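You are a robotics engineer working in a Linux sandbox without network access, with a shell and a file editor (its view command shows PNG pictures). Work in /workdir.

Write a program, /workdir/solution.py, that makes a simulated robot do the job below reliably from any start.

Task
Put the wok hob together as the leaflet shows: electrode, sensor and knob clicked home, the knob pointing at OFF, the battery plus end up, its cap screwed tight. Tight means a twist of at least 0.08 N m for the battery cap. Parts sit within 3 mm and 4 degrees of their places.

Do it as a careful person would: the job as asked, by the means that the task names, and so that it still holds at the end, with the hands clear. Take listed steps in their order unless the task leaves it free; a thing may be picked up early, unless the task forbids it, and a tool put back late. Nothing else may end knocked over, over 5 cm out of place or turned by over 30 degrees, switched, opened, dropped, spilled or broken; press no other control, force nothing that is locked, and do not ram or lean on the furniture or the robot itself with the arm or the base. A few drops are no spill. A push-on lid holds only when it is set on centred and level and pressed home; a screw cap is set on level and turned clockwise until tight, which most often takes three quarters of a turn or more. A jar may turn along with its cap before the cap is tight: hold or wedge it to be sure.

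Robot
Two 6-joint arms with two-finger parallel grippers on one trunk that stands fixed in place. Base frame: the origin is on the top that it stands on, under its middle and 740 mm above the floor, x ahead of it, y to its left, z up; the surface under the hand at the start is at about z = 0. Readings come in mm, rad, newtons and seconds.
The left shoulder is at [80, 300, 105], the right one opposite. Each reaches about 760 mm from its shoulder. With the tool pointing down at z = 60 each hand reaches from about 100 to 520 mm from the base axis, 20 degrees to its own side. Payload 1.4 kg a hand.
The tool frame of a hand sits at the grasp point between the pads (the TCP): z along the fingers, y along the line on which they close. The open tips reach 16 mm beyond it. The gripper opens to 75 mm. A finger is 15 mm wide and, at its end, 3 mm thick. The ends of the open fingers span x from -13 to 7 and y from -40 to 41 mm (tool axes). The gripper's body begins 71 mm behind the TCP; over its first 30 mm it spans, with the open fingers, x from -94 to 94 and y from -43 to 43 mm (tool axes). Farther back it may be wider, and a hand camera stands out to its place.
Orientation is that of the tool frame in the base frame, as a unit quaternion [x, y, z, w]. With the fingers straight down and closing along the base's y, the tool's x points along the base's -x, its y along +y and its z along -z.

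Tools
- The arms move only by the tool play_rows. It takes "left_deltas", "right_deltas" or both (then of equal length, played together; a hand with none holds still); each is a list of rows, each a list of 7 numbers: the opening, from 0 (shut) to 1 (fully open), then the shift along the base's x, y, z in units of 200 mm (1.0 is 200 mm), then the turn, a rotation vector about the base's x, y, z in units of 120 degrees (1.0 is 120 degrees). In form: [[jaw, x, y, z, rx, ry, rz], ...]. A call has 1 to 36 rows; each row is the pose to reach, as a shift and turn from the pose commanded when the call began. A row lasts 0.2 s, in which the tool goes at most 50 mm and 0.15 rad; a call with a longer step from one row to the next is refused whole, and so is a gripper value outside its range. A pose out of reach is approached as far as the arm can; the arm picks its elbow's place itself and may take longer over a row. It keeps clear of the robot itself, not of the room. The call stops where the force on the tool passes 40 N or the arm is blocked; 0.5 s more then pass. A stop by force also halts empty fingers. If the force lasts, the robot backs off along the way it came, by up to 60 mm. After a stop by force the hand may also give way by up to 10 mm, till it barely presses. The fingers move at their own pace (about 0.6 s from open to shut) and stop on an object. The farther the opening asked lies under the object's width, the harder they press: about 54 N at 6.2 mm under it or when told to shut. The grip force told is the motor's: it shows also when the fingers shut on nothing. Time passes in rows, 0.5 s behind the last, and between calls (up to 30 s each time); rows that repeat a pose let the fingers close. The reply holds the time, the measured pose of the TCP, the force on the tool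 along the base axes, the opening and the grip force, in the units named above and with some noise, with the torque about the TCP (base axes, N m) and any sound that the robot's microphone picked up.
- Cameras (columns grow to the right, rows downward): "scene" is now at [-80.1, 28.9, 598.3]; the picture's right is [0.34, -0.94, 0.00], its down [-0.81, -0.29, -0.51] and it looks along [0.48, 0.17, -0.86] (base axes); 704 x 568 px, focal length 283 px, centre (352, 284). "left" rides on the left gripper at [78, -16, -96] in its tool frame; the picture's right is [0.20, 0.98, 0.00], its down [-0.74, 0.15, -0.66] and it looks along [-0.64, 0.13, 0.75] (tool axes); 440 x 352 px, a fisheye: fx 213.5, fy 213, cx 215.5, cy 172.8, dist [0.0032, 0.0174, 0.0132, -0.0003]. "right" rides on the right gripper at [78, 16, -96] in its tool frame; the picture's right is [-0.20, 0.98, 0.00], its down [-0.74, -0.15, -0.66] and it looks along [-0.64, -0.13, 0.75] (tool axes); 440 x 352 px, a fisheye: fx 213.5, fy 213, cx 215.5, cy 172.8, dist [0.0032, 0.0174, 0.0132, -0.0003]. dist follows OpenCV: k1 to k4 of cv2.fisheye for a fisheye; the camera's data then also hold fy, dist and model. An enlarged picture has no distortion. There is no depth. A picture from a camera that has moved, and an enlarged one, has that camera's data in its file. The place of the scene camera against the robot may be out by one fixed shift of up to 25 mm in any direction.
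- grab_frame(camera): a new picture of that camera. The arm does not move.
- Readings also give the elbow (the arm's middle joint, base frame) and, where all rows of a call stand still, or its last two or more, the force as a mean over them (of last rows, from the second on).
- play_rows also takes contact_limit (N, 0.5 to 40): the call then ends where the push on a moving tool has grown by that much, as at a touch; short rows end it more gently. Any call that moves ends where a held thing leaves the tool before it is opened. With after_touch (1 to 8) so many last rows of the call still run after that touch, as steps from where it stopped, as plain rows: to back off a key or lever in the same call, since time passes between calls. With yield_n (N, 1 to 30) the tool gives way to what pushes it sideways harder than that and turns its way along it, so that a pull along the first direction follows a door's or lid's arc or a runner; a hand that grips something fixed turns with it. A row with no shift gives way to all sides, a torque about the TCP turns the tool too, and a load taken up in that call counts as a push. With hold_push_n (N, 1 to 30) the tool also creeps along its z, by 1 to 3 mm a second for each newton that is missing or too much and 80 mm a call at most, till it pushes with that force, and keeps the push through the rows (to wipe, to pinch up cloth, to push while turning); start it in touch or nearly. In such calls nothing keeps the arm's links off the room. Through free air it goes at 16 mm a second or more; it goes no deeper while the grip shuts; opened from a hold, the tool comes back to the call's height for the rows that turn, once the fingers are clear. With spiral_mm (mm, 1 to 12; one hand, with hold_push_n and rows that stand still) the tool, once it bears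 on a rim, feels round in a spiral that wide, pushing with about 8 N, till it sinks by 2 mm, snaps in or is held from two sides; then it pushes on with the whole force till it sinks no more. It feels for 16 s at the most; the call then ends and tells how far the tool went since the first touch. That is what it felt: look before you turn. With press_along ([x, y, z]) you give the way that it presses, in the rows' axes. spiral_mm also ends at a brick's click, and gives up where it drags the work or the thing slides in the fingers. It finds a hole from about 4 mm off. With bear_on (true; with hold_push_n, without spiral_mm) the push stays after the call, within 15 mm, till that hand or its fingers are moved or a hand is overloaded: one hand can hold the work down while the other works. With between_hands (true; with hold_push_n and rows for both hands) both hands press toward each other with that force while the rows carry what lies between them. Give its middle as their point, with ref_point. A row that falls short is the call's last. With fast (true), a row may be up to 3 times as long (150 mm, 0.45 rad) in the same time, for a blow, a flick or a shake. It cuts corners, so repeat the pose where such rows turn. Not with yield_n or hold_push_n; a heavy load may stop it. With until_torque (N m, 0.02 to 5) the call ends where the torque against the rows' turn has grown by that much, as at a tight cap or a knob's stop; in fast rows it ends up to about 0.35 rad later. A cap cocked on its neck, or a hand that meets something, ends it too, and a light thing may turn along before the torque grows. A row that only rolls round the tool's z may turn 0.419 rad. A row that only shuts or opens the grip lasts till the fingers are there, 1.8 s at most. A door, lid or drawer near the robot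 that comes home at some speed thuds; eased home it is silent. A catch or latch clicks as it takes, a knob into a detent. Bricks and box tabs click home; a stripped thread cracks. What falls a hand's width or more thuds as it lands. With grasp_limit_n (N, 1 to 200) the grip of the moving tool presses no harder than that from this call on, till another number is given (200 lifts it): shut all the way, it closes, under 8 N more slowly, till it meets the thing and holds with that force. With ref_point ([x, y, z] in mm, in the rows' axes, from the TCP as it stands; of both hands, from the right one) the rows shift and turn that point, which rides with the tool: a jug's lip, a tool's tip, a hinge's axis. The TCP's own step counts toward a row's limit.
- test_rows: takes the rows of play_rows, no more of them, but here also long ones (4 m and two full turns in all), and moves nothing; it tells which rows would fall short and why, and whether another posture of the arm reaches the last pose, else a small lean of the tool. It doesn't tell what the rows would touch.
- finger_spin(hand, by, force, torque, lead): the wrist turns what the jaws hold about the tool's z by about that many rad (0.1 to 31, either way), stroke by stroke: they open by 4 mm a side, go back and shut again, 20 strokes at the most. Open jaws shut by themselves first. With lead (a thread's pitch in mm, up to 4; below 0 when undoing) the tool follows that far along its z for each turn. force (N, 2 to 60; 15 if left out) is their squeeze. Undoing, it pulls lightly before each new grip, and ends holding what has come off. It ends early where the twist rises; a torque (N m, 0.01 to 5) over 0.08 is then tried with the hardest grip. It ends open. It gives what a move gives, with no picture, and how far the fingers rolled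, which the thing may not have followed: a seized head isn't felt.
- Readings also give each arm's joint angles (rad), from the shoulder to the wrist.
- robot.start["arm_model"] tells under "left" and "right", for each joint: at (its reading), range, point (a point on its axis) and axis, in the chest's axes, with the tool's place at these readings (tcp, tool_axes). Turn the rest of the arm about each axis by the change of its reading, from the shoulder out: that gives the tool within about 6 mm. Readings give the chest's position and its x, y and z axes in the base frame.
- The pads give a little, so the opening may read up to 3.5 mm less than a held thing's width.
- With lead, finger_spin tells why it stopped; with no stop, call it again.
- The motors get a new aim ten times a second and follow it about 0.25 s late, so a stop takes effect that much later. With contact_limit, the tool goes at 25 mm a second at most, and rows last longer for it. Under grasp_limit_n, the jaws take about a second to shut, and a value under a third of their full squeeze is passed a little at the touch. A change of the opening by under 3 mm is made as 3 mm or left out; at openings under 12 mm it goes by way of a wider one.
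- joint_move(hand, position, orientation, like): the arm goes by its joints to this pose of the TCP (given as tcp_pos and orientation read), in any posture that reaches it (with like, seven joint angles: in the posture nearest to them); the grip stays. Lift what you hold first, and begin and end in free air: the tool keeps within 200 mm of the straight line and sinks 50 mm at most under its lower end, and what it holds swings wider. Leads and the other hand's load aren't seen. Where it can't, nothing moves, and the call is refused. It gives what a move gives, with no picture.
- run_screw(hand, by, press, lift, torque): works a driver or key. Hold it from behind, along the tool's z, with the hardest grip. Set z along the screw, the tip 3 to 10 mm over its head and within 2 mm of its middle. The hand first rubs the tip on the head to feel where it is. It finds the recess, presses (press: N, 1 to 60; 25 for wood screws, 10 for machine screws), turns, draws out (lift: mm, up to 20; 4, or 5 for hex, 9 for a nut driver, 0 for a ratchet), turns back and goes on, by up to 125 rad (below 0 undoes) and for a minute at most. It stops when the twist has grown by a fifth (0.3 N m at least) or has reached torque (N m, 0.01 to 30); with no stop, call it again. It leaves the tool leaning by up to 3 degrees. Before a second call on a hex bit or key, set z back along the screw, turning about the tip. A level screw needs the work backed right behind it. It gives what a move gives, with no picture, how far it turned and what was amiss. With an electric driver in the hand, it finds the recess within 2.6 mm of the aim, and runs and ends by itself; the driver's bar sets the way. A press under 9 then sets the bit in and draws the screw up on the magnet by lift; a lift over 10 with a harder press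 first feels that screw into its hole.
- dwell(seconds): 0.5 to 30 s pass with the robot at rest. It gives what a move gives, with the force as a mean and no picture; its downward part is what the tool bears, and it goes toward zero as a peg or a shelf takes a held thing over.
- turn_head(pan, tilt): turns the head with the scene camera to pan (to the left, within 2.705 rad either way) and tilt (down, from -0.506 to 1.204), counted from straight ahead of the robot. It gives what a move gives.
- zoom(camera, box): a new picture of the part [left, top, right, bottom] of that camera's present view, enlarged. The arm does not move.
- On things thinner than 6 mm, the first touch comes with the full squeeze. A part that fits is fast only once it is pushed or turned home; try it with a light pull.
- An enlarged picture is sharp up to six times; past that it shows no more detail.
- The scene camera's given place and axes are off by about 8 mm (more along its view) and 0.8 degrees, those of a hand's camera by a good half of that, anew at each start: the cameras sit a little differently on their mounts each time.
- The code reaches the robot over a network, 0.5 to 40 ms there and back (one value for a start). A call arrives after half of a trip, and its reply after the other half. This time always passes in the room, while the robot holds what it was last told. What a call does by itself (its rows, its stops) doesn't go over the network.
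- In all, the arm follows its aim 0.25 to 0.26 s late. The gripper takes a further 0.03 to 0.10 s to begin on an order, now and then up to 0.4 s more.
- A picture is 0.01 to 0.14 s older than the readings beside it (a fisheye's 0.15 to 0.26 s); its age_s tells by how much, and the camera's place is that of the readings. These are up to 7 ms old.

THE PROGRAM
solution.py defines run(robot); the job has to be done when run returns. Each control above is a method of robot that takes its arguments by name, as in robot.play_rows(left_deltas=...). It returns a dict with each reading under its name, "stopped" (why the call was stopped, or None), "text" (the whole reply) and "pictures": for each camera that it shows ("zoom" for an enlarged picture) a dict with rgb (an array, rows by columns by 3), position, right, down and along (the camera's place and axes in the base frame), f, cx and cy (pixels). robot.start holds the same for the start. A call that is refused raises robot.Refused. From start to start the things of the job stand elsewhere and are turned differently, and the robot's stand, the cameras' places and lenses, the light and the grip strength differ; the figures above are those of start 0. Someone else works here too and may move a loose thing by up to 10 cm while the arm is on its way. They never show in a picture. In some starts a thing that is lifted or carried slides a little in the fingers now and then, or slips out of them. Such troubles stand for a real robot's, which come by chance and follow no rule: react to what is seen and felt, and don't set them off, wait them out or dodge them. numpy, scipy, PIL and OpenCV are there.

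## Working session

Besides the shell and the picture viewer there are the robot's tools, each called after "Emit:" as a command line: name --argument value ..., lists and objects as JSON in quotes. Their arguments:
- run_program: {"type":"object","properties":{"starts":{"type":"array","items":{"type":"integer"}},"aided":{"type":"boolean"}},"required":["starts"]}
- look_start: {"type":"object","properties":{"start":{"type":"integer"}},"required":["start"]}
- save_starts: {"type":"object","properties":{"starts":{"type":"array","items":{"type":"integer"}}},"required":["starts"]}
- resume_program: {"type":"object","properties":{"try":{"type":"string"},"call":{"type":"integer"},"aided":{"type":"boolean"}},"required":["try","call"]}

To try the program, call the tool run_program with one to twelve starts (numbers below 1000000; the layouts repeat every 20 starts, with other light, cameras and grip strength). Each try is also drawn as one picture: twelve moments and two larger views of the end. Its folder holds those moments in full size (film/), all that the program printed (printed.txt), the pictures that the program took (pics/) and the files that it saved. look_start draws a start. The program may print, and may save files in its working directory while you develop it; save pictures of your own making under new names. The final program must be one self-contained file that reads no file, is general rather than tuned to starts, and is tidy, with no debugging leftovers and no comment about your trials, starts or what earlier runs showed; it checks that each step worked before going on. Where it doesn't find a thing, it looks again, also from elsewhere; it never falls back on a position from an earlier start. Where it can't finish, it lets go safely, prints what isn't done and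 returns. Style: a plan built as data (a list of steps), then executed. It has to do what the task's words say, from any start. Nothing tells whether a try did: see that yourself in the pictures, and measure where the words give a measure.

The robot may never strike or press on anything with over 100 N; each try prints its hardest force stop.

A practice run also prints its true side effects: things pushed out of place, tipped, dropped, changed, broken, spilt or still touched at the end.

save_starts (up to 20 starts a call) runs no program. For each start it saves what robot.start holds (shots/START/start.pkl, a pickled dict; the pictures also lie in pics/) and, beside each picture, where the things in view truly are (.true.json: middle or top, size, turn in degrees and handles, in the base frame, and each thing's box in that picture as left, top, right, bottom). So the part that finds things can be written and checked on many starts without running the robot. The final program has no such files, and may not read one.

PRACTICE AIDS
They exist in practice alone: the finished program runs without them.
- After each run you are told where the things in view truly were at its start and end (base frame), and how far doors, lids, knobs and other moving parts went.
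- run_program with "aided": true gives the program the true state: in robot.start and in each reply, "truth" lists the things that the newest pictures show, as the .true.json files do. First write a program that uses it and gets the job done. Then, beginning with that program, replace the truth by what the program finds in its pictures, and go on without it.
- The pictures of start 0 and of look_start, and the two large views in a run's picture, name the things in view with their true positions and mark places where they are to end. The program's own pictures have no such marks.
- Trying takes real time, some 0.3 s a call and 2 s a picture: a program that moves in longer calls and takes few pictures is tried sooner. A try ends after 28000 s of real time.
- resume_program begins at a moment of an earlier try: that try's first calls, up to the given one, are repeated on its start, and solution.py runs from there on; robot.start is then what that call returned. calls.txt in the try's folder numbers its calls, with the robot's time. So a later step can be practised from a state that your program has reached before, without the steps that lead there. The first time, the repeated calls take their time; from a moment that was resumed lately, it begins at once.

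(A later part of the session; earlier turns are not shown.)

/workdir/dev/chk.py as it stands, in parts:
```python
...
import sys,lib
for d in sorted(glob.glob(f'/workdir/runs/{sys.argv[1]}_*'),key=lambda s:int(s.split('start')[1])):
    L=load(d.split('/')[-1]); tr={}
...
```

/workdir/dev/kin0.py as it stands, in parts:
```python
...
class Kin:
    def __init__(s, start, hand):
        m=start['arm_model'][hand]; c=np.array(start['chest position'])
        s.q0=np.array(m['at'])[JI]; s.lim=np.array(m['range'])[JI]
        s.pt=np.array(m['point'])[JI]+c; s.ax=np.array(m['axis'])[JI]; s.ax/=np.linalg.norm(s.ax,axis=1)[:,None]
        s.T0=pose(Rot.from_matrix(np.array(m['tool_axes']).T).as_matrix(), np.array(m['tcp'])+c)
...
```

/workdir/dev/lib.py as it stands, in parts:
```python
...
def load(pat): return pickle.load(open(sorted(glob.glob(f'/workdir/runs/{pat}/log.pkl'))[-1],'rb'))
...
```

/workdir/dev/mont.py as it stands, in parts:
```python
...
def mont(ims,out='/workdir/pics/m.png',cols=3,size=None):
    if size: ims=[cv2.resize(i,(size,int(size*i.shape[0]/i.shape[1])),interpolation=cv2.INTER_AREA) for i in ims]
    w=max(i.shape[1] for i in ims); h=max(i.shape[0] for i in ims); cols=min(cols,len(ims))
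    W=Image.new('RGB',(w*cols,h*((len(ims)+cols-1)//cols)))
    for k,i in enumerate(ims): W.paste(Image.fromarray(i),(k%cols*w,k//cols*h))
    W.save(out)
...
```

Emit:
run_program --starts '[120,121,122,123,124,125,126,127,128,129]'

```text
start 120: the program ran to its end; ended at 1002 s after 1134 calls; force stops 1, the hardest at 41 N; side effects: none; picture: runs/031_start120/film.png
truly, at the start (base frame, mm): burner head middle [464.0, -75.0, 32.0], turned -90.0 degrees; flame ring middle [464.0, -208.0, 19.0], turned -90.0 degrees; ring cover middle [336.0, -208.0, 19.0], turned -90.0 degrees; inner flame crown middle [351.0, -120.0, 23.0], turned -73.0 degrees; inner flame cover middle [260.0, -74.0, 20.0], turned 169.0 degrees; wok stand middle [423.0, 445.0, 49.0], turned 96.0 degrees; knob collar middle [280.0, 437.0, 17.0], turned -179.0 degrees; hob battery middle [159.0, -229.0, 25.0], turned -93.0 degrees; spark electrode middle [153.0, -153.0, 6.0], turned 134.0 degrees; flame sensor middle [219.0, -179.0, 19.0], turned -96.0 degrees; hob knob middle [179.0, 308.0, 13.0], turned 77.0 degrees; battery cap middle [200.0, 431.0, 13.0], turned 116.0 degrees; orange t-shirt middle [368.0, -378.0, 36.0], its own corners (two of the hem, then the upper outer ends) [[372.0, -457.0, 5.0], [364.0, -385.0, 5.0], [466.0, -329.0, 5.0], [291.0, -433.0, 5.0]], the middle of its top edge [391.0, -294.0, 9.0], 21% lying open; washing basket middle [377.0, -381.0, 40.0], turned 0.0 degrees; wok hob case middle [372.0, 130.0, 53.0], turned -90.0 degrees; wok hob work board middle [372.0, 130.0, 13.0], turned -90.0 degrees
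truly, at the end (base frame, mm): burner head middle [407.0, 130.0, 100.0], turned -80.0 degrees; flame ring middle [408.0, 131.0, 105.0], turned -8.0 degrees; ring cover middle [407.0, 130.0, 113.0], turned -22.0 degrees; inner flame crown middle [407.0, 130.0, 121.0], turned -24.0 degrees; inner flame cover middle [407.0, 130.0, 133.0], turned -161.0 degrees; wok stand middle [408.0, 130.0, 109.0], turned 0.0 degrees; knob collar middle [272.0, 55.0, 77.0], turned 100.0 degrees; spark electrode middle [361.0, 174.0, 97.0], turned 114.0 degrees; flame sensor middle [361.0, 86.0, 98.0], turned 23.0 degrees; hob knob middle [272.0, 55.0, 95.0], turned -90.0 degrees; battery cap middle [272.0, 205.0, 85.0], turned 99.0 degrees; orange t-shirt middle [368.0, -378.0, 36.0], its own corners (two of the hem, then the upper outer ends) [[372.0, -457.0, 5.0], [364.0, -385.0, 5.0], [466.0, -329.0, 5.0], [291.0, -433.0, 5.0]], the middle of its top edge [391.0, -294.0, 9.0], 21% lying open; washing basket middle [377.0, -381.0, 40.0], turned 0.0 degrees; wok hob case middle [372.0, 130.0, 53.0], turned -90.0 degrees; light switch rocker middle [735.0, -400.0, 583.0], turned to 7.0 degrees (shut -7.0, open 7.0); gas rail leaflet middle [641.0, 365.0, 133.0], turned -90.0 degrees
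truly, parts that move: light switch rocker turns from -7 (shut) to 7 (open) degrees: 7 at the start, 7 to 7 on the way, 7 at the end
sensor: the right arm was halted: stopped in row 1 (right hand): the force on the tool passed its limit at 41 N (the readings are from after the stop); the commanded pose is now the measured one
crown: the crown is not where it was
The hob is assembled.

start 121: the program ran to its end; ended at 853 s after 952 calls; force stops 0; side effects: none; picture: runs/031_start121/film.png
truly, at the start (base frame, mm): burner head middle [464.0, -75.0, 32.0], turned -90.0 degrees; flame ring middle [464.0, -208.0, 19.0], turned -90.0 degrees; ring cover middle [336.0, -208.0, 19.0], turned -90.0 degrees; inner flame crown middle [340.0, -117.0, 23.0], turned 85.0 degrees; inner flame cover middle [189.0, -202.0, 8.0], turned -135.0 degrees; wok stand middle [420.0, 385.0, 49.0], turned -90.0 degrees; knob collar middle [263.0, 412.0, 17.0], turned 40.0 degrees; hob battery middle [163.0, -264.0, 25.0], turned 12.0 degrees; spark electrode middle [158.0, -74.0, 6.0], turned 154.0 degrees; flame sensor middle [172.0, -147.0, 7.0], turned 170.0 degrees; hob knob middle [185.0, 272.0, 13.0], turned 61.0 degrees; battery cap middle [251.0, 501.0, 25.0], turned 83.0 degrees; orange t-shirt middle [368.0, -378.0, 36.0], its own corners (two of the hem, then the upper outer ends) [[372.0, -457.0, 5.0], [364.0, -385.0, 5.0], [466.0, -329.0, 5.0], [291.0, -433.0, 5.0]], the middle of its top edge [391.0, -294.0, 9.0], 21% lying open; washing basket middle [377.0, -381.0, 40.0], turned 0.0 degrees; wok hob case middle [372.0, 130.0, 53.0], turned -90.0 degrees; wok hob work board middle [372.0, 130.0, 13.0], turned -90.0 degrees
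truly, at the end (base frame, mm): burner head middle [407.0, 130.0, 100.0], turned -75.0 degrees; flame ring middle [425.0, 133.0, 107.0], turned 5.0 degrees; ring cover middle [540.0, 120.0, 44.0], turned 162.0 degrees; inner flame crown middle [407.0, 130.0, 121.0], turned 141.0 degrees; inner flame cover middle [406.0, 130.0, 133.0], turned -132.0 degrees; wok stand middle [406.0, 130.0, 109.0], turned 180.0 degrees; knob collar middle [272.0, 54.0, 77.0], turned -80.0 degrees; spark electrode middle [361.0, 174.0, 97.0], turned 130.0 degrees; flame sensor middle [361.0, 86.0, 98.0], turned -75.0 degrees; hob knob middle [272.0, 55.0, 95.0], turned -90.0 degrees; battery cap middle [272.0, 205.0, 85.0], turned -2.0 degrees; orange t-shirt middle [368.0, -378.0, 36.0], its own corners (two of the hem, then the upper outer ends) [[372.0, -457.0, 5.0], [364.0, -385.0, 5.0], [466.0, -329.0, 5.0], [291.0, -433.0, 5.0]], the middle of its top edge [391.0, -294.0, 9.0], 21% lying open; washing basket middle [377.0, -381.0, 40.0], turned 0.0 degrees; wok hob case middle [372.0, 130.0, 53.0], turned -90.0 degrees; gas rail leaflet middle [647.0, 374.0, 133.0], turned -89.0 degrees; light switch rocker middle [735.0, -400.0, 583.0], turned to 7.0 degrees (shut -7.0, open 7.0)
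truly, parts that move: light switch rocker turns from -7 (shut) to 7 (open) degrees: 7 at the start, 7 to 7 on the way, 7 at the end
The hob is assembled.

start 122: the program ran to its end; ended at 894 s after 983 calls; force stops 0; side effects: none; picture: runs/031_start122/film.png
truly, at the start (base frame, mm): burner head middle [464.0, -125.0, 32.0], turned -90.0 degrees; flame ring middle [464.0, -258.0, 19.0], turned -90.0 degrees; ring cover middle [336.0, -258.0, 19.0], turned -90.0 degrees; inner flame crown middle [363.0, -160.0, 23.0], turned 21.0 degrees; inner flame cover middle [151.0, -257.0, 8.0], turned 7.0 degrees; wok stand middle [418.0, 444.0, 49.0], turned -180.0 degrees; knob collar middle [262.0, 340.0, 17.0], turned -90.0 degrees; hob battery middle [247.0, -285.0, 37.0], turned -90.0 degrees; spark electrode middle [279.0, -178.0, 18.0], turned -180.0 degrees; flame sensor middle [220.0, -196.0, 18.0], turned -175.0 degrees; hob knob middle [220.0, 270.0, 25.0], turned 2.0 degrees; battery cap middle [199.0, 384.0, 13.0], turned 165.0 degrees; orange t-shirt middle [368.0, -428.0, 36.0], its own corners (two of the hem, then the upper outer ends) [[372.0, -507.0, 5.0], [364.0, -435.0, 5.0], [466.0, -379.0, 5.0], [291.0, -483.0, 5.0]], the middle of its top edge [391.0, -344.0, 9.0], 21% lying open; washing basket middle [377.0, -431.0, 40.0], turned 0.0 degrees; wok hob case middle [372.0, 80.0, 53.0], turned -90.0 degrees; gas rail leaflet middle [641.0, 315.0, 133.0], turned -90.0 degrees
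truly, at the end (base frame, mm): burner head middle [408.0, 80.0, 100.0], turned -71.0 degrees; flame ring middle [407.0, 80.0, 105.0], turned -29.0 degrees; ring cover middle [406.0, 81.0, 113.0], turned -17.0 degrees; inner flame crown middle [408.0, 80.0, 121.0], turned 27.0 degrees; inner flame cover middle [408.0, 79.0, 133.0], turned 73.0 degrees; wok stand middle [408.0, 80.0, 109.0], turned 90.0 degrees; knob collar middle [272.0, 5.0, 77.0], turned 174.0 degrees; hob battery middle [272.0, 155.0, 67.0], turned 8.0 degrees; spark electrode middle [361.0, 124.0, 97.0], turned 63.0 degrees; flame sensor middle [361.0, 36.0, 98.0], turned 84.0 degrees; hob knob middle [272.0, 5.0, 95.0], turned -90.0 degrees; battery cap middle [272.0, 155.0, 85.0], turned 161.0 degrees; orange t-shirt middle [368.0, -428.0, 36.0], its own corners (two of the hem, then the upper outer ends) [[372.0, -507.0, 5.0], [364.0, -435.0, 5.0], [466.0, -379.0, 5.0], [291.0, -483.0, 5.0]], the middle of its top edge [391.0, -344.0, 9.0], 21% lying open; washing basket middle [377.0, -431.0, 40.0], turned 0.0 degrees; gas rail leaflet middle [641.0, 315.0, 133.0], turned -90.0 degrees; wok hob leaflet middle [645.0, -196.0, 133.0], turned -90.0 degrees
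The hob is assembled.

start 123: the program ran to its end; ended at 881 s after 961 calls; force stops 0; side effects: none; picture: runs/031_start123/film.png
truly, at the start (base frame, mm): burner head middle [464.0, -75.0, 32.0], turned -90.0 degrees; flame ring middle [464.0, -208.0, 19.0], turned -90.0 degrees; ring cover middle [336.0, -208.0, 19.0], turned -90.0 degrees; inner flame crown middle [338.0, -104.0, 23.0], turned 32.0 degrees; inner flame cover middle [255.0, -58.0, 20.0], turned 57.0 degrees; wok stand middle [422.0, 364.0, 49.0], turned -2.0 degrees; knob collar middle [265.0, 419.0, 17.0], turned 47.0 degrees; hob battery middle [207.0, -232.0, 25.0], turned -142.0 degrees; spark electrode middle [198.0, -96.0, 6.0], turned -170.0 degrees; flame sensor middle [153.0, -180.0, 7.0], turned 142.0 degrees; hob knob middle [285.0, 304.0, 25.0], turned 175.0 degrees; battery cap middle [250.0, 501.0, 25.0], turned -126.0 degrees; orange t-shirt middle [368.0, -378.0, 36.0], its own corners (two of the hem, then the upper outer ends) [[372.0, -457.0, 5.0], [364.0, -385.0, 5.0], [466.0, -329.0, 5.0], [291.0, -433.0, 5.0]], the middle of its top edge [391.0, -294.0, 9.0], 21% lying open; washing basket middle [377.0, -381.0, 40.0], turned 0.0 degrees; wok hob case middle [372.0, 130.0, 53.0], turned -90.0 degrees; wok hob work board middle [372.0, 130.0, 13.0], turned -90.0 degrees
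truly, at the end (base frame, mm): burner head middle [407.0, 130.0, 100.0], turned -69.0 degrees; flame ring middle [406.0, 130.0, 105.0], turned -13.0 degrees; ring cover middle [408.0, 129.0, 113.0], turned -31.0 degrees; inner flame crown middle [407.0, 130.0, 121.0], turned 29.0 degrees; inner flame cover middle [407.0, 130.0, 133.0], turned 92.0 degrees; wok stand middle [405.0, 130.0, 109.0], turned -90.0 degrees; knob collar middle [272.0, 54.0, 77.0], turned -33.0 degrees; spark electrode middle [361.0, 174.0, 97.0], turned -129.0 degrees; flame sensor middle [361.0, 86.0, 98.0], turned -34.0 degrees; hob knob middle [272.0, 55.0, 95.0], turned -89.0 degrees; battery cap middle [272.0, 205.0, 85.0], turned 140.0 degrees; orange t-shirt middle [368.0, -378.0, 36.0], its own corners (two of the hem, then the upper outer ends) [[372.0, -457.0, 5.0], [364.0, -385.0, 5.0], [466.0, -329.0, 5.0], [291.0, -433.0, 5.0]], the middle of its top edge [391.0, -294.0, 9.0], 21% lying open; washing basket middle [377.0, -381.0, 40.0], turned 0.0 degrees; gas rail leaflet middle [641.0, 365.0, 133.0], turned -90.0 degrees; wok hob case middle [372.0, 130.0, 53.0], turned -90.0 degrees; light switch rocker middle [735.0, -400.0, 583.0], turned to 7.0 degrees (shut -7.0, open 7.0)
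truly, parts that move: light switch rocker turns from -7 (shut) to 7 (open) degrees: 7 at the start, 7 to 7 on the way, 7 at the end
The hob is assembled.

start 124: the program ran to its end; ended at 955 s after 1078 calls; force stops 0; side effects: none; picture: runs/031_start124/film.png
truly, at the start (base frame, mm): burner head middle [464.0, -75.0, 32.0], turned -90.0 degrees; flame ring middle [464.0, -208.0, 19.0], turned -90.0 degrees; ring cover middle [336.0, -208.0, 19.0], turned -90.0 degrees; inner flame crown middle [361.0, -67.0, 23.0], turned -78.0 degrees; inner flame cover middle [277.0, -86.0, 20.0], turned -111.0 degrees; wok stand middle [420.0, 385.0, 49.0], turned -90.0 degrees; knob collar middle [342.0, 539.0, 13.0], turned -131.0 degrees; hob battery middle [176.0, -262.0, 25.0], turned 139.0 degrees; spark electrode middle [184.0, -114.0, 6.0], turned -117.0 degrees; flame sensor middle [222.0, -150.0, 18.0], turned 5.0 degrees; hob knob middle [162.0, 293.0, 13.0], turned 20.0 degrees; battery cap middle [177.0, 433.0, 13.0], turned -96.0 degrees; orange t-shirt middle [368.0, -378.0, 36.0], its own corners (two of the hem, then the upper outer ends) [[372.0, -457.0, 5.0], [364.0, -385.0, 5.0], [466.0, -329.0, 5.0], [291.0, -433.0, 5.0]], the middle of its top edge [391.0, -294.0, 9.0], 21% lying open; washing basket middle [377.0, -381.0, 40.0], turned 0.0 degrees; wok hob case middle [372.0, 130.0, 53.0], turned -90.0 degrees; wok hob work board middle [372.0, 130.0, 13.0], turned -90.0 degrees
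truly, at the end (base frame, mm): burner head middle [407.0, 130.0, 100.0], turned -72.0 degrees; flame ring middle [407.0, 130.0, 105.0], turned -18.0 degrees; ring cover middle [407.0, 130.0, 113.0], turned -70.0 degrees; inner flame crown middle [406.0, 130.0, 121.0], turned -47.0 degrees; inner flame cover middle [406.0, 130.0, 133.0], turned -59.0 degrees; wok stand middle [409.0, 129.0, 109.0], turned -180.0 degrees; knob collar middle [272.0, 55.0, 77.0], turned 97.0 degrees; spark electrode middle [361.0, 174.0, 97.0], turned 113.0 degrees; flame sensor middle [361.0, 86.0, 98.0], turned -131.0 degrees; hob knob middle [272.0, 55.0, 95.0], turned -90.0 degrees; battery cap middle [272.0, 205.0, 85.0], turned -110.0 degrees; orange t-shirt middle [368.0, -378.0, 36.0], its own corners (two of the hem, then the upper outer ends) [[372.0, -457.0, 5.0], [364.0, -385.0, 5.0], [466.0, -329.0, 5.0], [291.0, -433.0, 5.0]], the middle of its top edge [391.0, -294.0, 9.0], 21% lying open; washing basket middle [377.0, -381.0, 40.0], turned 0.0 degrees; gas rail leaflet middle [641.0, 365.0, 133.0], turned -90.0 degrees; wok hob case middle [372.0, 130.0, 53.0], turned -90.0 degrees; light switch rocker middle [735.0, -400.0, 583.0], turned to 7.0 degrees (shut -7.0, open 7.0)
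truly, parts that move: light switch rocker turns from -7 (shut) to 7 (open) degrees: 7 at the start, 7 to 7 on the way, 7 at the end
crown: the left arm was halted: stopped in row 6 (left hand): the held thing left the tool; the commanded pose is now the measured one
The hob is assembled.

start 125: the program ran to its end; ended at 882 s after 947 calls; force stops 0; side effects: none; picture: runs/031_start125/film.png
truly, at the start (base frame, mm): burner head middle [456.0, -65.0, 32.0], turned -169.0 degrees; flame ring middle [464.0, -208.0, 19.0], turned -90.0 degrees; ring cover middle [337.0, -188.0, 19.0], turned -86.0 degrees; inner flame crown middle [362.0, -89.0, 23.0], turned -95.0 degrees; inner flame cover middle [195.0, -221.0, 8.0], turned -5.0 degrees; wok stand middle [410.0, 406.0, 49.0], turned 14.0 degrees; knob collar middle [262.0, 390.0, 17.0], turned -90.0 degrees; hob battery middle [247.0, -235.0, 37.0], turned -90.0 degrees; spark electrode middle [267.0, -54.0, 18.0], turned 131.0 degrees; flame sensor middle [201.0, -174.0, 6.0], turned 177.0 degrees; hob knob middle [186.0, 258.0, 13.0], turned -63.0 degrees; battery cap middle [196.0, 507.0, 13.0], turned 47.0 degrees; orange t-shirt middle [368.0, -378.0, 36.0], its own corners (two of the hem, then the upper outer ends) [[372.0, -457.0, 5.0], [364.0, -385.0, 5.0], [466.0, -329.0, 5.0], [291.0, -433.0, 5.0]], the middle of its top edge [391.0, -294.0, 9.0], 21% lying open; washing basket middle [377.0, -381.0, 40.0], turned 0.0 degrees; wok hob case middle [372.0, 130.0, 53.0], turned -90.0 degrees; wok hob work board middle [372.0, 130.0, 13.0], turned -90.0 degrees
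truly, at the end (base frame, mm): burner head middle [407.0, 130.0, 100.0], turned -160.0 degrees; flame ring middle [407.0, 129.0, 105.0], turned -15.0 degrees; ring cover middle [407.0, 130.0, 113.0], turned -33.0 degrees; inner flame crown middle [408.0, 130.0, 121.0], turned -90.0 degrees; inner flame cover middle [408.0, 130.0, 133.0], turned -5.0 degrees; wok stand middle [407.0, 130.0, 109.0], turned -90.0 degrees; knob collar middle [272.0, 54.0, 77.0], turned -174.0 degrees; hob battery middle [271.0, 205.0, 67.0], turned -13.0 degrees; spark electrode middle [361.0, 174.0, 97.0], turned 77.0 degrees; flame sensor middle [361.0, 86.0, 98.0], turned 7.0 degrees; hob knob middle [272.0, 55.0, 95.0], turned -89.0 degrees; battery cap middle [272.0, 205.0, 85.0], turned 12.0 degrees; orange t-shirt middle [368.0, -378.0, 36.0], its own corners (two of the hem, then the upper outer ends) [[372.0, -457.0, 5.0], [364.0, -385.0, 5.0], [466.0, -329.0, 5.0], [291.0, -433.0, 5.0]], the middle of its top edge [391.0, -294.0, 9.0], 21% lying open; washing basket middle [377.0, -381.0, 40.0], turned 0.0 degrees; light switch rocker middle [735.0, -400.0, 583.0], turned to 7.0 degrees (shut -7.0, open 7.0); wok hob case middle [372.0, 130.0, 53.0], turned -90.0 degrees
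truly, parts that move: light switch rocker turns from -7 (shut) to 7 (open) degrees: 7 at the start, 7 to 7 on the way, 7 at the end
The hob is assembled.

start 126: the program ran to its end; ended at 943 s after 1118 calls; force stops 0; side effects: none; picture: runs/031_start126/film.png
truly, at the start (base frame, mm): burner head middle [464.0, -75.0, 32.0], turned -90.0 degrees; flame ring middle [464.0, -208.0, 19.0], turned -90.0 degrees; ring cover middle [336.0, -208.0, 19.0], turned -90.0 degrees; inner flame crown middle [337.0, -72.0, 23.0], turned 93.0 degrees; inner flame cover middle [166.0, -89.0, 8.0], turned 84.0 degrees; wok stand middle [420.0, 385.0, 49.0], turned -90.0 degrees; knob collar middle [262.0, 390.0, 17.0], turned -90.0 degrees; hob battery middle [165.0, -269.0, 25.0], turned -116.0 degrees; spark electrode middle [233.0, -84.0, 18.0], turned -126.0 degrees; flame sensor middle [185.0, -220.0, 7.0], turned -156.0 degrees; hob knob middle [181.0, 286.0, 13.0], turned -39.0 degrees; battery cap middle [254.0, 560.0, 15.0], turned 173.0 degrees; orange t-shirt middle [368.0, -378.0, 36.0], its own corners (two of the hem, then the upper outer ends) [[372.0, -457.0, 5.0], [364.0, -385.0, 5.0], [466.0, -329.0, 5.0], [291.0, -433.0, 5.0]], the middle of its top edge [391.0, -294.0, 9.0], 21% lying open; washing basket middle [377.0, -381.0, 40.0], turned 0.0 degrees; wok hob case middle [372.0, 130.0, 53.0], turned -90.0 degrees; wok hob work board middle [372.0, 130.0, 13.0], turned -90.0 degrees
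truly, at the end (base frame, mm): burner head middle [407.0, 130.0, 100.0], turned -87.0 degrees; flame ring middle [408.0, 130.0, 105.0], turned -14.0 degrees; ring cover middle [408.0, 130.0, 113.0], turned -42.0 degrees; inner flame crown middle [407.0, 130.0, 121.0], turned 92.0 degrees; inner flame cover middle [406.0, 130.0, 133.0], turned 130.0 degrees; wok stand middle [408.0, 130.0, 109.0], turned -180.0 degrees; knob collar middle [272.0, 56.0, 77.0], turned -179.0 degrees; spark electrode middle [361.0, 174.0, 97.0], turned -76.0 degrees; flame sensor middle [361.0, 86.0, 98.0], turned -34.0 degrees; hob knob middle [272.0, 55.0, 95.0], turned -89.0 degrees; battery cap middle [272.0, 205.0, 85.0], turned 169.0 degrees; orange t-shirt middle [368.0, -378.0, 36.0], its own corners (two of the hem, then the upper outer ends) [[372.0, -457.0, 5.0], [364.0, -385.0, 5.0], [466.0, -329.0, 5.0], [291.0, -433.0, 5.0]], the middle of its top edge [391.0, -294.0, 9.0], 21% lying open; washing basket middle [377.0, -381.0, 40.0], turned 0.0 degrees; wok hob case middle [372.0, 130.0, 53.0], turned -90.0 degrees; gas rail leaflet middle [641.0, 365.0, 133.0], turned -90.0 degrees; light switch rocker middle [735.0, -400.0, 583.0], turned to 7.0 degrees (shut -7.0, open 7.0)
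truly, parts that move: light switch rocker turns from -7 (shut) to 7 (open) degrees: 7 at the start, 7 to 7 on the way, 7 at the end
The hob is assembled.

start 127: the program ran to its end; ended at 791 s after 915 calls; force stops 0; side effects: none; picture: runs/031_start127/film.png
truly, at the start (base frame, mm): burner head middle [464.0, -175.0, 32.0], turned -90.0 degrees; flame ring middle [464.0, -308.0, 19.0], turned -90.0 degrees; ring cover middle [336.0, -308.0, 19.0], turned -90.0 degrees; inner flame crown middle [374.0, -181.0, 23.0], turned -157.0 degrees; inner flame cover middle [184.0, -324.0, 8.0], turned -162.0 degrees; wok stand middle [420.0, 285.0, 49.0], turned -90.0 degrees; knob collar middle [275.0, 296.0, 17.0], turned 156.0 degrees; hob battery middle [247.0, -335.0, 37.0], turned -90.0 degrees; spark electrode middle [192.0, -204.0, 6.0], turned -171.0 degrees; flame sensor middle [247.0, -280.0, 36.0], turned -90.0 degrees; hob knob middle [156.0, 208.0, 13.0], turned -19.0 degrees; battery cap middle [232.0, 372.0, 25.0], turned -169.0 degrees; orange t-shirt middle [368.0, -478.0, 36.0], its own corners (two of the hem, then the upper outer ends) [[372.0, -557.0, 5.0], [364.0, -485.0, 5.0], [466.0, -429.0, 5.0], [291.0, -533.0, 5.0]], the middle of its top edge [391.0, -394.0, 9.0], 21% lying open; washing basket middle [377.0, -481.0, 40.0], turned 0.0 degrees; gas rail leaflet middle [641.0, 265.0, 133.0], turned -90.0 degrees; wok hob leaflet middle [646.0, -214.0, 133.0], turned -89.0 degrees
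truly, at the end (base frame, mm): burner head middle [406.0, 30.0, 100.0], turned -55.0 degrees; flame ring middle [406.0, 30.0, 105.0], turned 22.0 degrees; ring cover middle [407.0, 31.0, 113.0], turned -32.0 degrees; inner flame crown middle [407.0, 29.0, 121.0], turned -123.0 degrees; inner flame cover middle [406.0, 29.0, 133.0], turned 84.0 degrees; wok stand middle [408.0, 28.0, 109.0], turned -90.0 degrees; knob collar middle [272.0, -45.0, 77.0], turned 65.0 degrees; hob battery middle [272.0, 105.0, 67.0], turned 23.0 degrees; spark electrode middle [361.0, 74.0, 97.0], turned 170.0 degrees; flame sensor middle [361.0, -14.0, 98.0], turned -6.0 degrees; hob knob middle [272.0, -45.0, 95.0], turned -90.0 degrees; battery cap middle [272.0, 105.0, 85.0], turned 91.0 degrees; orange t-shirt middle [368.0, -478.0, 36.0], its own corners (two of the hem, then the upper outer ends) [[372.0, -557.0, 5.0], [364.0, -485.0, 5.0], [466.0, -429.0, 5.0], [291.0, -533.0, 5.0]], the middle of its top edge [391.0, -394.0, 9.0], 21% lying open; washing basket middle [377.0, -481.0, 40.0], turned 0.0 degrees; checked tea towel middle [405.0, 570.0, 21.0], its own corners [[261.0, 570.0, 1.0], [417.0, 506.0, 1.0], [503.0, 634.0, 1.0], [368.0, 613.0, 4.0]], 22% lying open; gas rail leaflet middle [641.0, 265.0, 133.0], turned -90.0 degrees
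The hob is assembled.

start 128: the program ran to its end; ended at 837 s after 904 calls; force stops 0; side effects: none; picture: runs/031_start128/film.png
truly, at the start (base frame, mm): burner head middle [464.0, -75.0, 32.0], turned -90.0 degrees; flame ring middle [464.0, -208.0, 19.0], turned -90.0 degrees; ring cover middle [336.0, -208.0, 19.0], turned -90.0 degrees; inner flame crown middle [170.0, -20.0, 11.0], turned 143.0 degrees; inner flame cover middle [239.0, -77.0, 20.0], turned -169.0 degrees; wok stand middle [420.0, 385.0, 49.0], turned -90.0 degrees; knob collar middle [370.0, 528.0, 17.0], turned -176.0 degrees; hob battery middle [170.0, -255.0, 25.0], turned -124.0 degrees; spark electrode middle [283.0, -73.0, 18.0], turned 179.0 degrees; flame sensor middle [217.0, -171.0, 18.0], turned -25.0 degrees; hob knob middle [218.0, 295.0, 25.0], turned -42.0 degrees; battery cap middle [198.0, 447.0, 13.0], turned -27.0 degrees; orange t-shirt middle [368.0, -378.0, 36.0], its own corners (two of the hem, then the upper outer ends) [[372.0, -457.0, 5.0], [364.0, -385.0, 5.0], [466.0, -329.0, 5.0], [291.0, -433.0, 5.0]], the middle of its top edge [391.0, -294.0, 9.0], 21% lying open; washing basket middle [377.0, -381.0, 40.0], turned 0.0 degrees; wok hob case middle [372.0, 130.0, 53.0], turned -90.0 degrees; wok hob work board middle [372.0, 130.0, 13.0], turned -90.0 degrees
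truly, at the end (base frame, mm): burner head middle [407.0, 130.0, 100.0], turned -70.0 degrees; flame ring middle [407.0, 131.0, 105.0], turned -20.0 degrees; ring cover middle [407.0, 130.0, 113.0], turned -42.0 degrees; inner flame crown middle [407.0, 130.0, 121.0], turned 165.0 degrees; inner flame cover middle [407.0, 130.0, 133.0], turned -136.0 degrees; wok stand middle [407.0, 131.0, 109.0], turned -180.0 degrees; knob collar middle [272.0, 55.0, 77.0], turned 120.0 degrees; hob battery middle [272.0, 205.0, 67.0], turned -41.0 degrees; spark electrode middle [361.0, 174.0, 97.0], turned 128.0 degrees; flame sensor middle [361.0, 86.0, 98.0], turned -139.0 degrees; hob knob middle [272.0, 55.0, 95.0], turned -89.0 degrees; battery cap middle [272.0, 205.0, 85.0], turned -51.0 degrees; orange t-shirt middle [368.0, -378.0, 36.0], its own corners (two of the hem, then the upper outer ends) [[372.0, -457.0, 5.0], [364.0, -385.0, 5.0], [466.0, -329.0, 5.0], [291.0, -433.0, 5.0]], the middle of its top edge [391.0, -294.0, 9.0], 21% lying open; washing basket middle [377.0, -381.0, 40.0], turned 0.0 degrees; wok hob case middle [372.0, 130.0, 53.0], turned -90.0 degrees; gas rail leaflet middle [641.0, 365.0, 133.0], turned -90.0 degrees
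The hob is assembled.

start 129: the program ran to its end; ended at 949 s after 1095 calls; force stops 0; side effects: none; picture: runs/031_start129/film.png
truly, at the start (base frame, mm): burner head middle [455.0, -174.0, 32.0], turned -168.0 degrees; flame ring middle [464.0, -308.0, 19.0], turned -90.0 degrees; ring cover middle [336.0, -308.0, 19.0], turned -90.0 degrees; inner flame crown middle [341.0, -215.0, 23.0], turned -149.0 degrees; inner flame cover middle [176.0, -318.0, 8.0], turned -84.0 degrees; wok stand middle [420.0, 285.0, 49.0], turned -90.0 degrees; knob collar middle [349.0, 425.0, 17.0], turned 40.0 degrees; hob battery middle [247.0, -335.0, 37.0], turned -90.0 degrees; spark electrode middle [166.0, -158.0, 6.0], turned -136.0 degrees; flame sensor middle [152.0, -237.0, 7.0], turned 128.0 degrees; hob knob middle [155.0, 179.0, 13.0], turned 139.0 degrees; battery cap middle [243.0, 318.0, 25.0], turned 151.0 degrees; orange t-shirt middle [368.0, -478.0, 36.0], its own corners (two of the hem, then the upper outer ends) [[372.0, -557.0, 5.0], [364.0, -485.0, 5.0], [466.0, -429.0, 5.0], [291.0, -533.0, 5.0]], the middle of its top edge [391.0, -394.0, 9.0], 21% lying open; washing basket middle [377.0, -481.0, 40.0], turned 0.0 degrees; gas rail leaflet middle [641.0, 265.0, 133.0], turned -90.0 degrees; wok hob leaflet middle [645.0, -197.0, 133.0], turned -89.0 degrees
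truly, at the end (base frame, mm): burner head middle [407.0, 30.0, 100.0], turned -145.0 degrees; flame ring middle [406.0, 29.0, 105.0], turned -31.0 degrees; ring cover middle [407.0, 30.0, 113.0], turned -1.0 degrees; inner flame crown middle [407.0, 29.0, 121.0], turned -142.0 degrees; inner flame cover middle [406.0, 29.0, 133.0], turned 170.0 degrees; wok stand middle [406.0, 30.0, 109.0], turned -90.0 degrees; knob collar middle [272.0, -46.0, 77.0], turned -51.0 degrees; hob battery middle [272.0, 106.0, 67.0], turned 13.0 degrees; spark electrode middle [361.0, 74.0, 97.0], turned 96.0 degrees; flame sensor middle [361.0, -14.0, 98.0], turned -62.0 degrees; hob knob middle [272.0, -45.0, 95.0], turned -91.0 degrees; battery cap middle [272.0, 105.0, 85.0], turned 52.0 degrees; orange t-shirt middle [368.0, -478.0, 36.0], its own corners (two of the hem, then the upper outer ends) [[372.0, -557.0, 5.0], [364.0, -485.0, 5.0], [466.0, -429.0, 5.0], [291.0, -533.0, 5.0]], the middle of its top edge [391.0, -394.0, 9.0], 21% lying open; washing basket middle [377.0, -481.0, 40.0], turned 0.0 degrees; checked tea towel middle [405.0, 570.0, 21.0], its own corners [[261.0, 570.0, 1.0], [417.0, 506.0, 1.0], [503.0, 634.0, 1.0], [368.0, 613.0, 4.0]], 22% lying open; gas rail leaflet middle [641.0, 265.0, 133.0], turned -90.0 degrees
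The hob is assembled.
```

View /workdir/runs/031_start121/film.png

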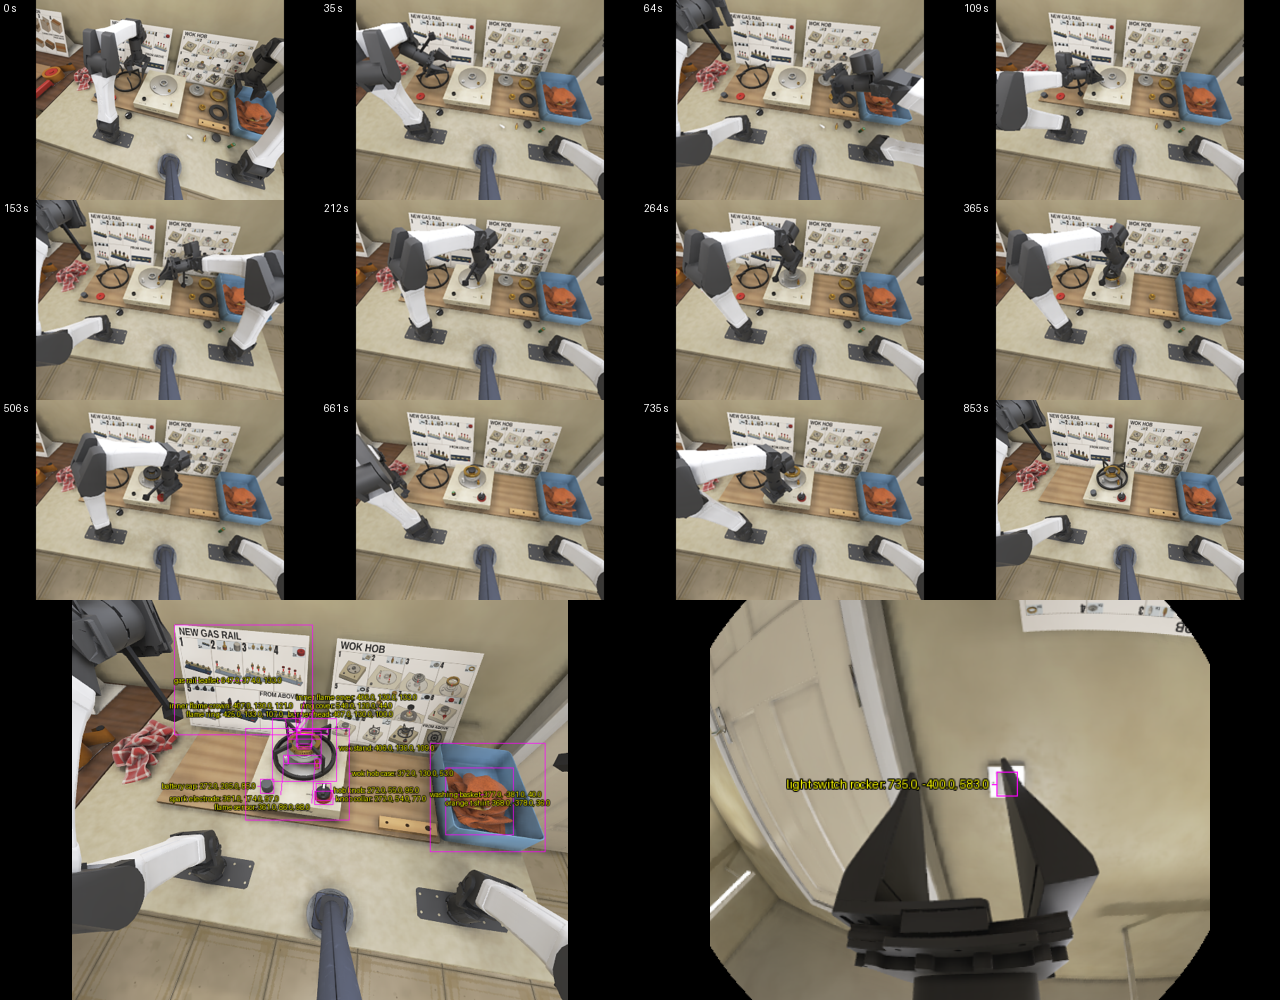

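```bash
cd /workdir/runs/031_start121; ls; ls film; ls pics | wc -l; ls pics | head -8; cat printed.txt; sed -n 1,5p calls.txt; cat /workdir/dev/mont.py; cat /workdir/dev/lib.py
```

```text
calls.txt
film
film.png
pics
printed.txt
solution.py
00_0s.png
01_35s.png
02_64s.png
03_109s.png
04_153s.png
05_212s.png
06_264s.png
07_365s.png
08_506s.png
09_661s.png
10_735s.png
11_853s.png
576
000_left.json
000_left.png
000_right.json
000_right.png
000_scene.json
000_scene.png
005_scene.json
005_scene.png
The hob is assembled.
1 4.0 s play_rows
2 7.5 s play_rows
3 8.6 s turn_head
4 8.6 s grab_frame
5 9.6 s zoom
import sys,pickle,glob
import numpy as np, cv2
from PIL import Image
def mont(ims,out='/workdir/pics/m.png',cols=3,size=None):
    if size: ims=[cv2.resize(i,(size,int(size*i.shape[0]/i.shape[1])),interpolation=cv2.INTER_AREA) for i in ims]
    w=max(i.shape[1] for i in ims); h=max(i.shape[0] for i in ims); cols=min(cols,len(ims))
    W=Image.new('RGB',(w*cols,h*((len(ims)+cols-1)//cols)))
    for k,i in enumerate(ims): W.paste(Image.fromarray(i),(k%cols*w,k//cols*h))
    W.save(out)
def last(k=-1): return pickle.load(open(sorted(glob.glob('/workdir/runs/*/log.pkl'))[k],'rb'))
import glob,os,pickle,time
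for _f in sorted(glob.glob('/workdir/src/[a-y]_*.py')): exec(compile(open(_f).read(),_f,'exec'))
from mont import mont
np.set_printoptions(precision=2,suppress=True,linewidth=200)
def load(pat): return pickle.load(open(sorted(glob.glob(f'/workdir/runs/{pat}/log.pkl'))[-1],'rb'))
def overlay(view,things,up=1,crop=None,blockers=(),col=(0,255,0)):
    im=cv2.resize(view.rgb.astype(np.uint8),None,fx=up,fy=up,interpolation=cv2.INTER_CUBIC)
    C=inv(view.T); al=[(s,C@T) for s,T in list(things)+list(blockers)]
    for s,T in things:
        t=Trace(view,s,C@T,al,spacing=4)
        if not len(t.at): continue
        ok=t.support()
        for (u,v),o in zip((t.at+.5)*up-.5,ok):
            u,v=int(round(u)),int(round(v)); im[v:v+1+(up>1),u:u+1+(up>1)]=col if o else (255,0,255)
    if crop is not None: im=im[int(crop[1]*up):int(crop[3]*up),int(crop[0]*up):int(crop[2]*up)]
    return im
def getview(L,i):
    d=L['views'][i]; p=dict(d['pic']); p['rgb']=cv2.imdecode(p['rgb'],1); v=View(p,d['cam']); v.T=d['T'].copy(); v.trim=d.get('trim',np.eye(4)); v.d=d; v.id=i; return v
def img(L,i): return cv2.imdecode(L['views'][i]['pic']['rgb'],1)
def upright(v,im=None):
    im=v.rgb.astype(np.uint8) if im is None else im
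    c=v.T[:3,3]+150*v.rays(v.size/2); d=v.pixels(c+Z)-v.pixels(c); a=np.degrees(np.arctan2(d[0],-d[1])); h,w=im.shape[:2]
    return cv2.warpAffine(im,cv2.getRotationMatrix2D((w/2,h/2),a,1),(w,h))
def ortho(v,o,ex,ey,xr,yr,s=5,step=10):
    xs=np.arange(xr[0],xr[1],1/s); ys=np.arange(yr[1],yr[0],-1/s)
    P=o+xs[None,:,None]*ex+ys[:,None,None]*ey
    im=sample(v.rgb,v.pixels(P)); im=(255*(im/255)**.7).astype(np.uint8); g=im.copy()
    for x in range(int(np.ceil(xr[0]/step))*step,xr[1],step): cv2.line(g,(int((x-xr[0])*s),0),(int((x-xr[0])*s),9999),(0,255,255),1)
    for y in range(int(np.ceil(yr[0]/step))*step,yr[1],step): cv2.line(g,(0,int((yr[1]-y)*s)),(9999,int((yr[1]-y)*s)),(0,255,255),1)
    im=cv2.addWeighted(im,.75,g,.25,0)
    for x in range(int(np.ceil(xr[0]/step))*step,xr[1],step): cv2.putText(im,str(x),(int((x-xr[0])*s)+1,10),0,.33,(255,255,0))
    for y in range(int(np.ceil(yr[0]/step))*step,yr[1],step): cv2.putText(im,str(y),(0,int((yr[1]-y)*s)-1),0,.33,(255,255,0))
    return im
_P={}
def parts():
    if not _P: _P.update({p.name:p for p in make_parts()})
    return _P
def show(L,ids,size=400,cols=4,gamma=.7,over=True,up=True):
    ims=[]
    for i in ids:
        v=getview(L,i); th=[]
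        if 'fit' in v.d and over: v.T=v.d['fitT']; th=[(parts()[v.d['fit'][0]].solids,v.d['fit'][1]),(HOB,WORLD)]
        im=overlay(v,th); im=(255*(im/255)**gamma).astype(np.uint8)
        if v.camera!='scene' and up and v.bend is None: im=upright(v,im)
        if v.camera=='scene': im=im[:,68:636]
        im=cv2.resize(im,(size,size*im.shape[0]//im.shape[1]),interpolation=cv2.INTER_AREA); cv2.putText(im,str(i),(2,14),0,.5,(255,255,0)); ims.append(im)
    mont(ims,cols=cols)
class Fake: pass
def cell_at(L,i):
    """cell as it was at view i"""
    r=Fake(); r.start=L['start']; c=Cell(r); d=L['views'][i]
    c.link.reading=[x['r'] for x in L['calls'][:d['call']] if 'left_tcp_pos' in x['r']][-1]
    for h,a in c.arms.items():
        a.errors,a.stand=d['arms'][h]['errors'],d['arms'][h]['stand']; a.trim=d['arms'][h]['tool']@inv(a.tool)
    st=[S for n,S in L.get('states',{}).items() if n<=d['call']]
    if st:
        S=st[-1]; c.wood=S['wood']; c.lenses['scene'].T=S['scene']
        for h,a in c.arms.items(): a.spread=S['arms'][h]['spread']
        for k,(T,ls,se) in S['parts'].items(): c.parts[k].seated=se
    for k,T in d['parts'].items(): c.parts[k].T=T
    return c
def view_at(L,c,i):
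    v=getview(L,i); v.robot=[t for a in c.arms.values() for t in a.bulk()]; _LOG['views']=L['views']; return v
```

```bash
cd /workdir/dev; cat > pm.py <<'E'
# montage of a run's own pics: pm.py run t0 t1 size cols [cam] [skip]
import sys,glob,os,json,cv2,numpy as np
from PIL import Image
from mont import mont
run=sorted(glob.glob(f'/workdir/runs/{sys.argv[1]}'))[-1]; t0,t1,size,cols=map(float,sys.argv[2:6])
cam=sys.argv[6] if len(sys.argv)>6 else ''
T={int(l.split()[0]):float(l.split()[1]) for l in open(run+'/calls.txt') if l.split()[0].isdigit()}
ims=[]
for f in sorted(glob.glob(run+'/pics/*.png'),key=lambda f:int(os.path.basename(f).split('_')[0])):
    n=int(os.path.basename(f).split('_')[0]); j=json.load(open(f[:-4]+'.json'))
    scene=j['position'][2]>560 and j['position'][0]<0
    if t0<=n<=t1 and (cam=='' or (cam=='scene')==scene):
        im=np.array(Image.open(f).convert('RGB')); s=size/max(im.shape[:2]); im=cv2.resize(im,None,fx=s,fy=s,interpolation=cv2.INTER_AREA)
        cv2.putText(im,f'{n} {T.get(n,0):.0f}s',(2,12),0,.45,(255,255,0)); ims.append(im)
print(len(ims)); mont(ims,cols=int(cols))
E
cd /workdir/runs/031_start121; awk '$2>495 && $2<665 && $4!="play_rows"{printf "%s:%s ",$1,$2}' calls.txt; echo; ls pics/*.png | sed -n 160,230p | tr '\n' ' '; cat pics/005_scene.json
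```

```text
564:498.7 565:498.8 566:498.8 583:512.2 584:512.3 585:512.3 586:512.7 587:512.7 588:512.7 590:517.8 591:517.8 600:525.7 601:525.7 604:533.6 605:533.6 606:533.6 610:536.2 611:536.3 612:536.3 639:558.3 640:558.3 641:558.3 642:558.8 643:558.9 644:558.9 647:571.6 648:571.6 649:571.7 658:580.0 659:580.0 660:580.1 663:585.8 664:585.8 665:585.9 676:594.6 677:594.6 678:594.6 679:596.3 680:596.3 681:596.3 684:605.3 685:605.3 686:605.3 692:611.8 693:611.8 694:611.9 697:618.2 698:618.3 699:618.3 707:623.8 708:623.8 709:623.8 715:627.9 716:627.9 717:627.9 720:629.8 721:629.9 722:629.9 747:653.5 748:653.6 749:653.6 750:654.1 751:654.1 752:654.2 754:659.9 755:659.9 
pics/509_zoom.png pics/510_zoom.png pics/511_zoom.png pics/512_zoom.png pics/513_zoom.png pics/514_zoom.png pics/516_zoom.png pics/517_zoom.png pics/531_zoom.png pics/532_zoom.png pics/535_zoom.png pics/536_zoom.png pics/537_zoom.png pics/547_zoom.png pics/548_zoom.png pics/549_zoom.png pics/559_zoom.png pics/560_zoom.png pics/561_zoom.png pics/575_zoom.png pics/576_zoom.png pics/577_zoom.png pics/578_zoom.png pics/579_zoom.png pics/580_zoom.png pics/582_zoom.png pics/583_zoom.png pics/592_zoom.png pics/593_zoom.png pics/596_zoom.png pics/597_zoom.png pics/598_zoom.png pics/606_zoom.png pics/607_zoom.png pics/608_zoom.png pics/626_zoom.png pics/627_zoom.png pics/628_zoom.png pics/629_zoom.png pics/630_zoom.png pics/631_zoom.png pics/633_zoom.png pics/634_zoom.png pics/643_zoom.png pics/644_zoom.png pics/648_zoom.png pics/649_zoom.png pics/650_zoom.png pics/654_zoom.png pics/655_zoom.png pics/656_zoom.png pics/683_zoom.png pics/684_zoom.png pics/685_zoom.png pics/686_zoom.png pics/687_zoom.png pics/688_zoom.png pics/692_zoom.png pics/693_zoom.png pics/694_zoom.png pics/703_zoom.png pics/704_zoom.png pics/705_zoom.png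 pics/708_zoom.png pics/709_zoom.png pics/710_zoom.png pics/721_zoom.png pics/722_zoom.png pics/723_zoom.png pics/724_zoom.png pics/726_zoom.png {"position": [-72.1, 13.3, 602.0], "right": [0.1492, -0.9888, 0.0], "down": [-0.8318, -0.1255, -0.5407], "along": [0.5347, 0.0807, -0.8412], "f": 332.8, "cx": 352.0, "cy": 284.0, "age_s": 0.127}
```

```bash
cd /workdir/dev; python pm.py 031_start121 626 790 200 8
```

```text
55
```

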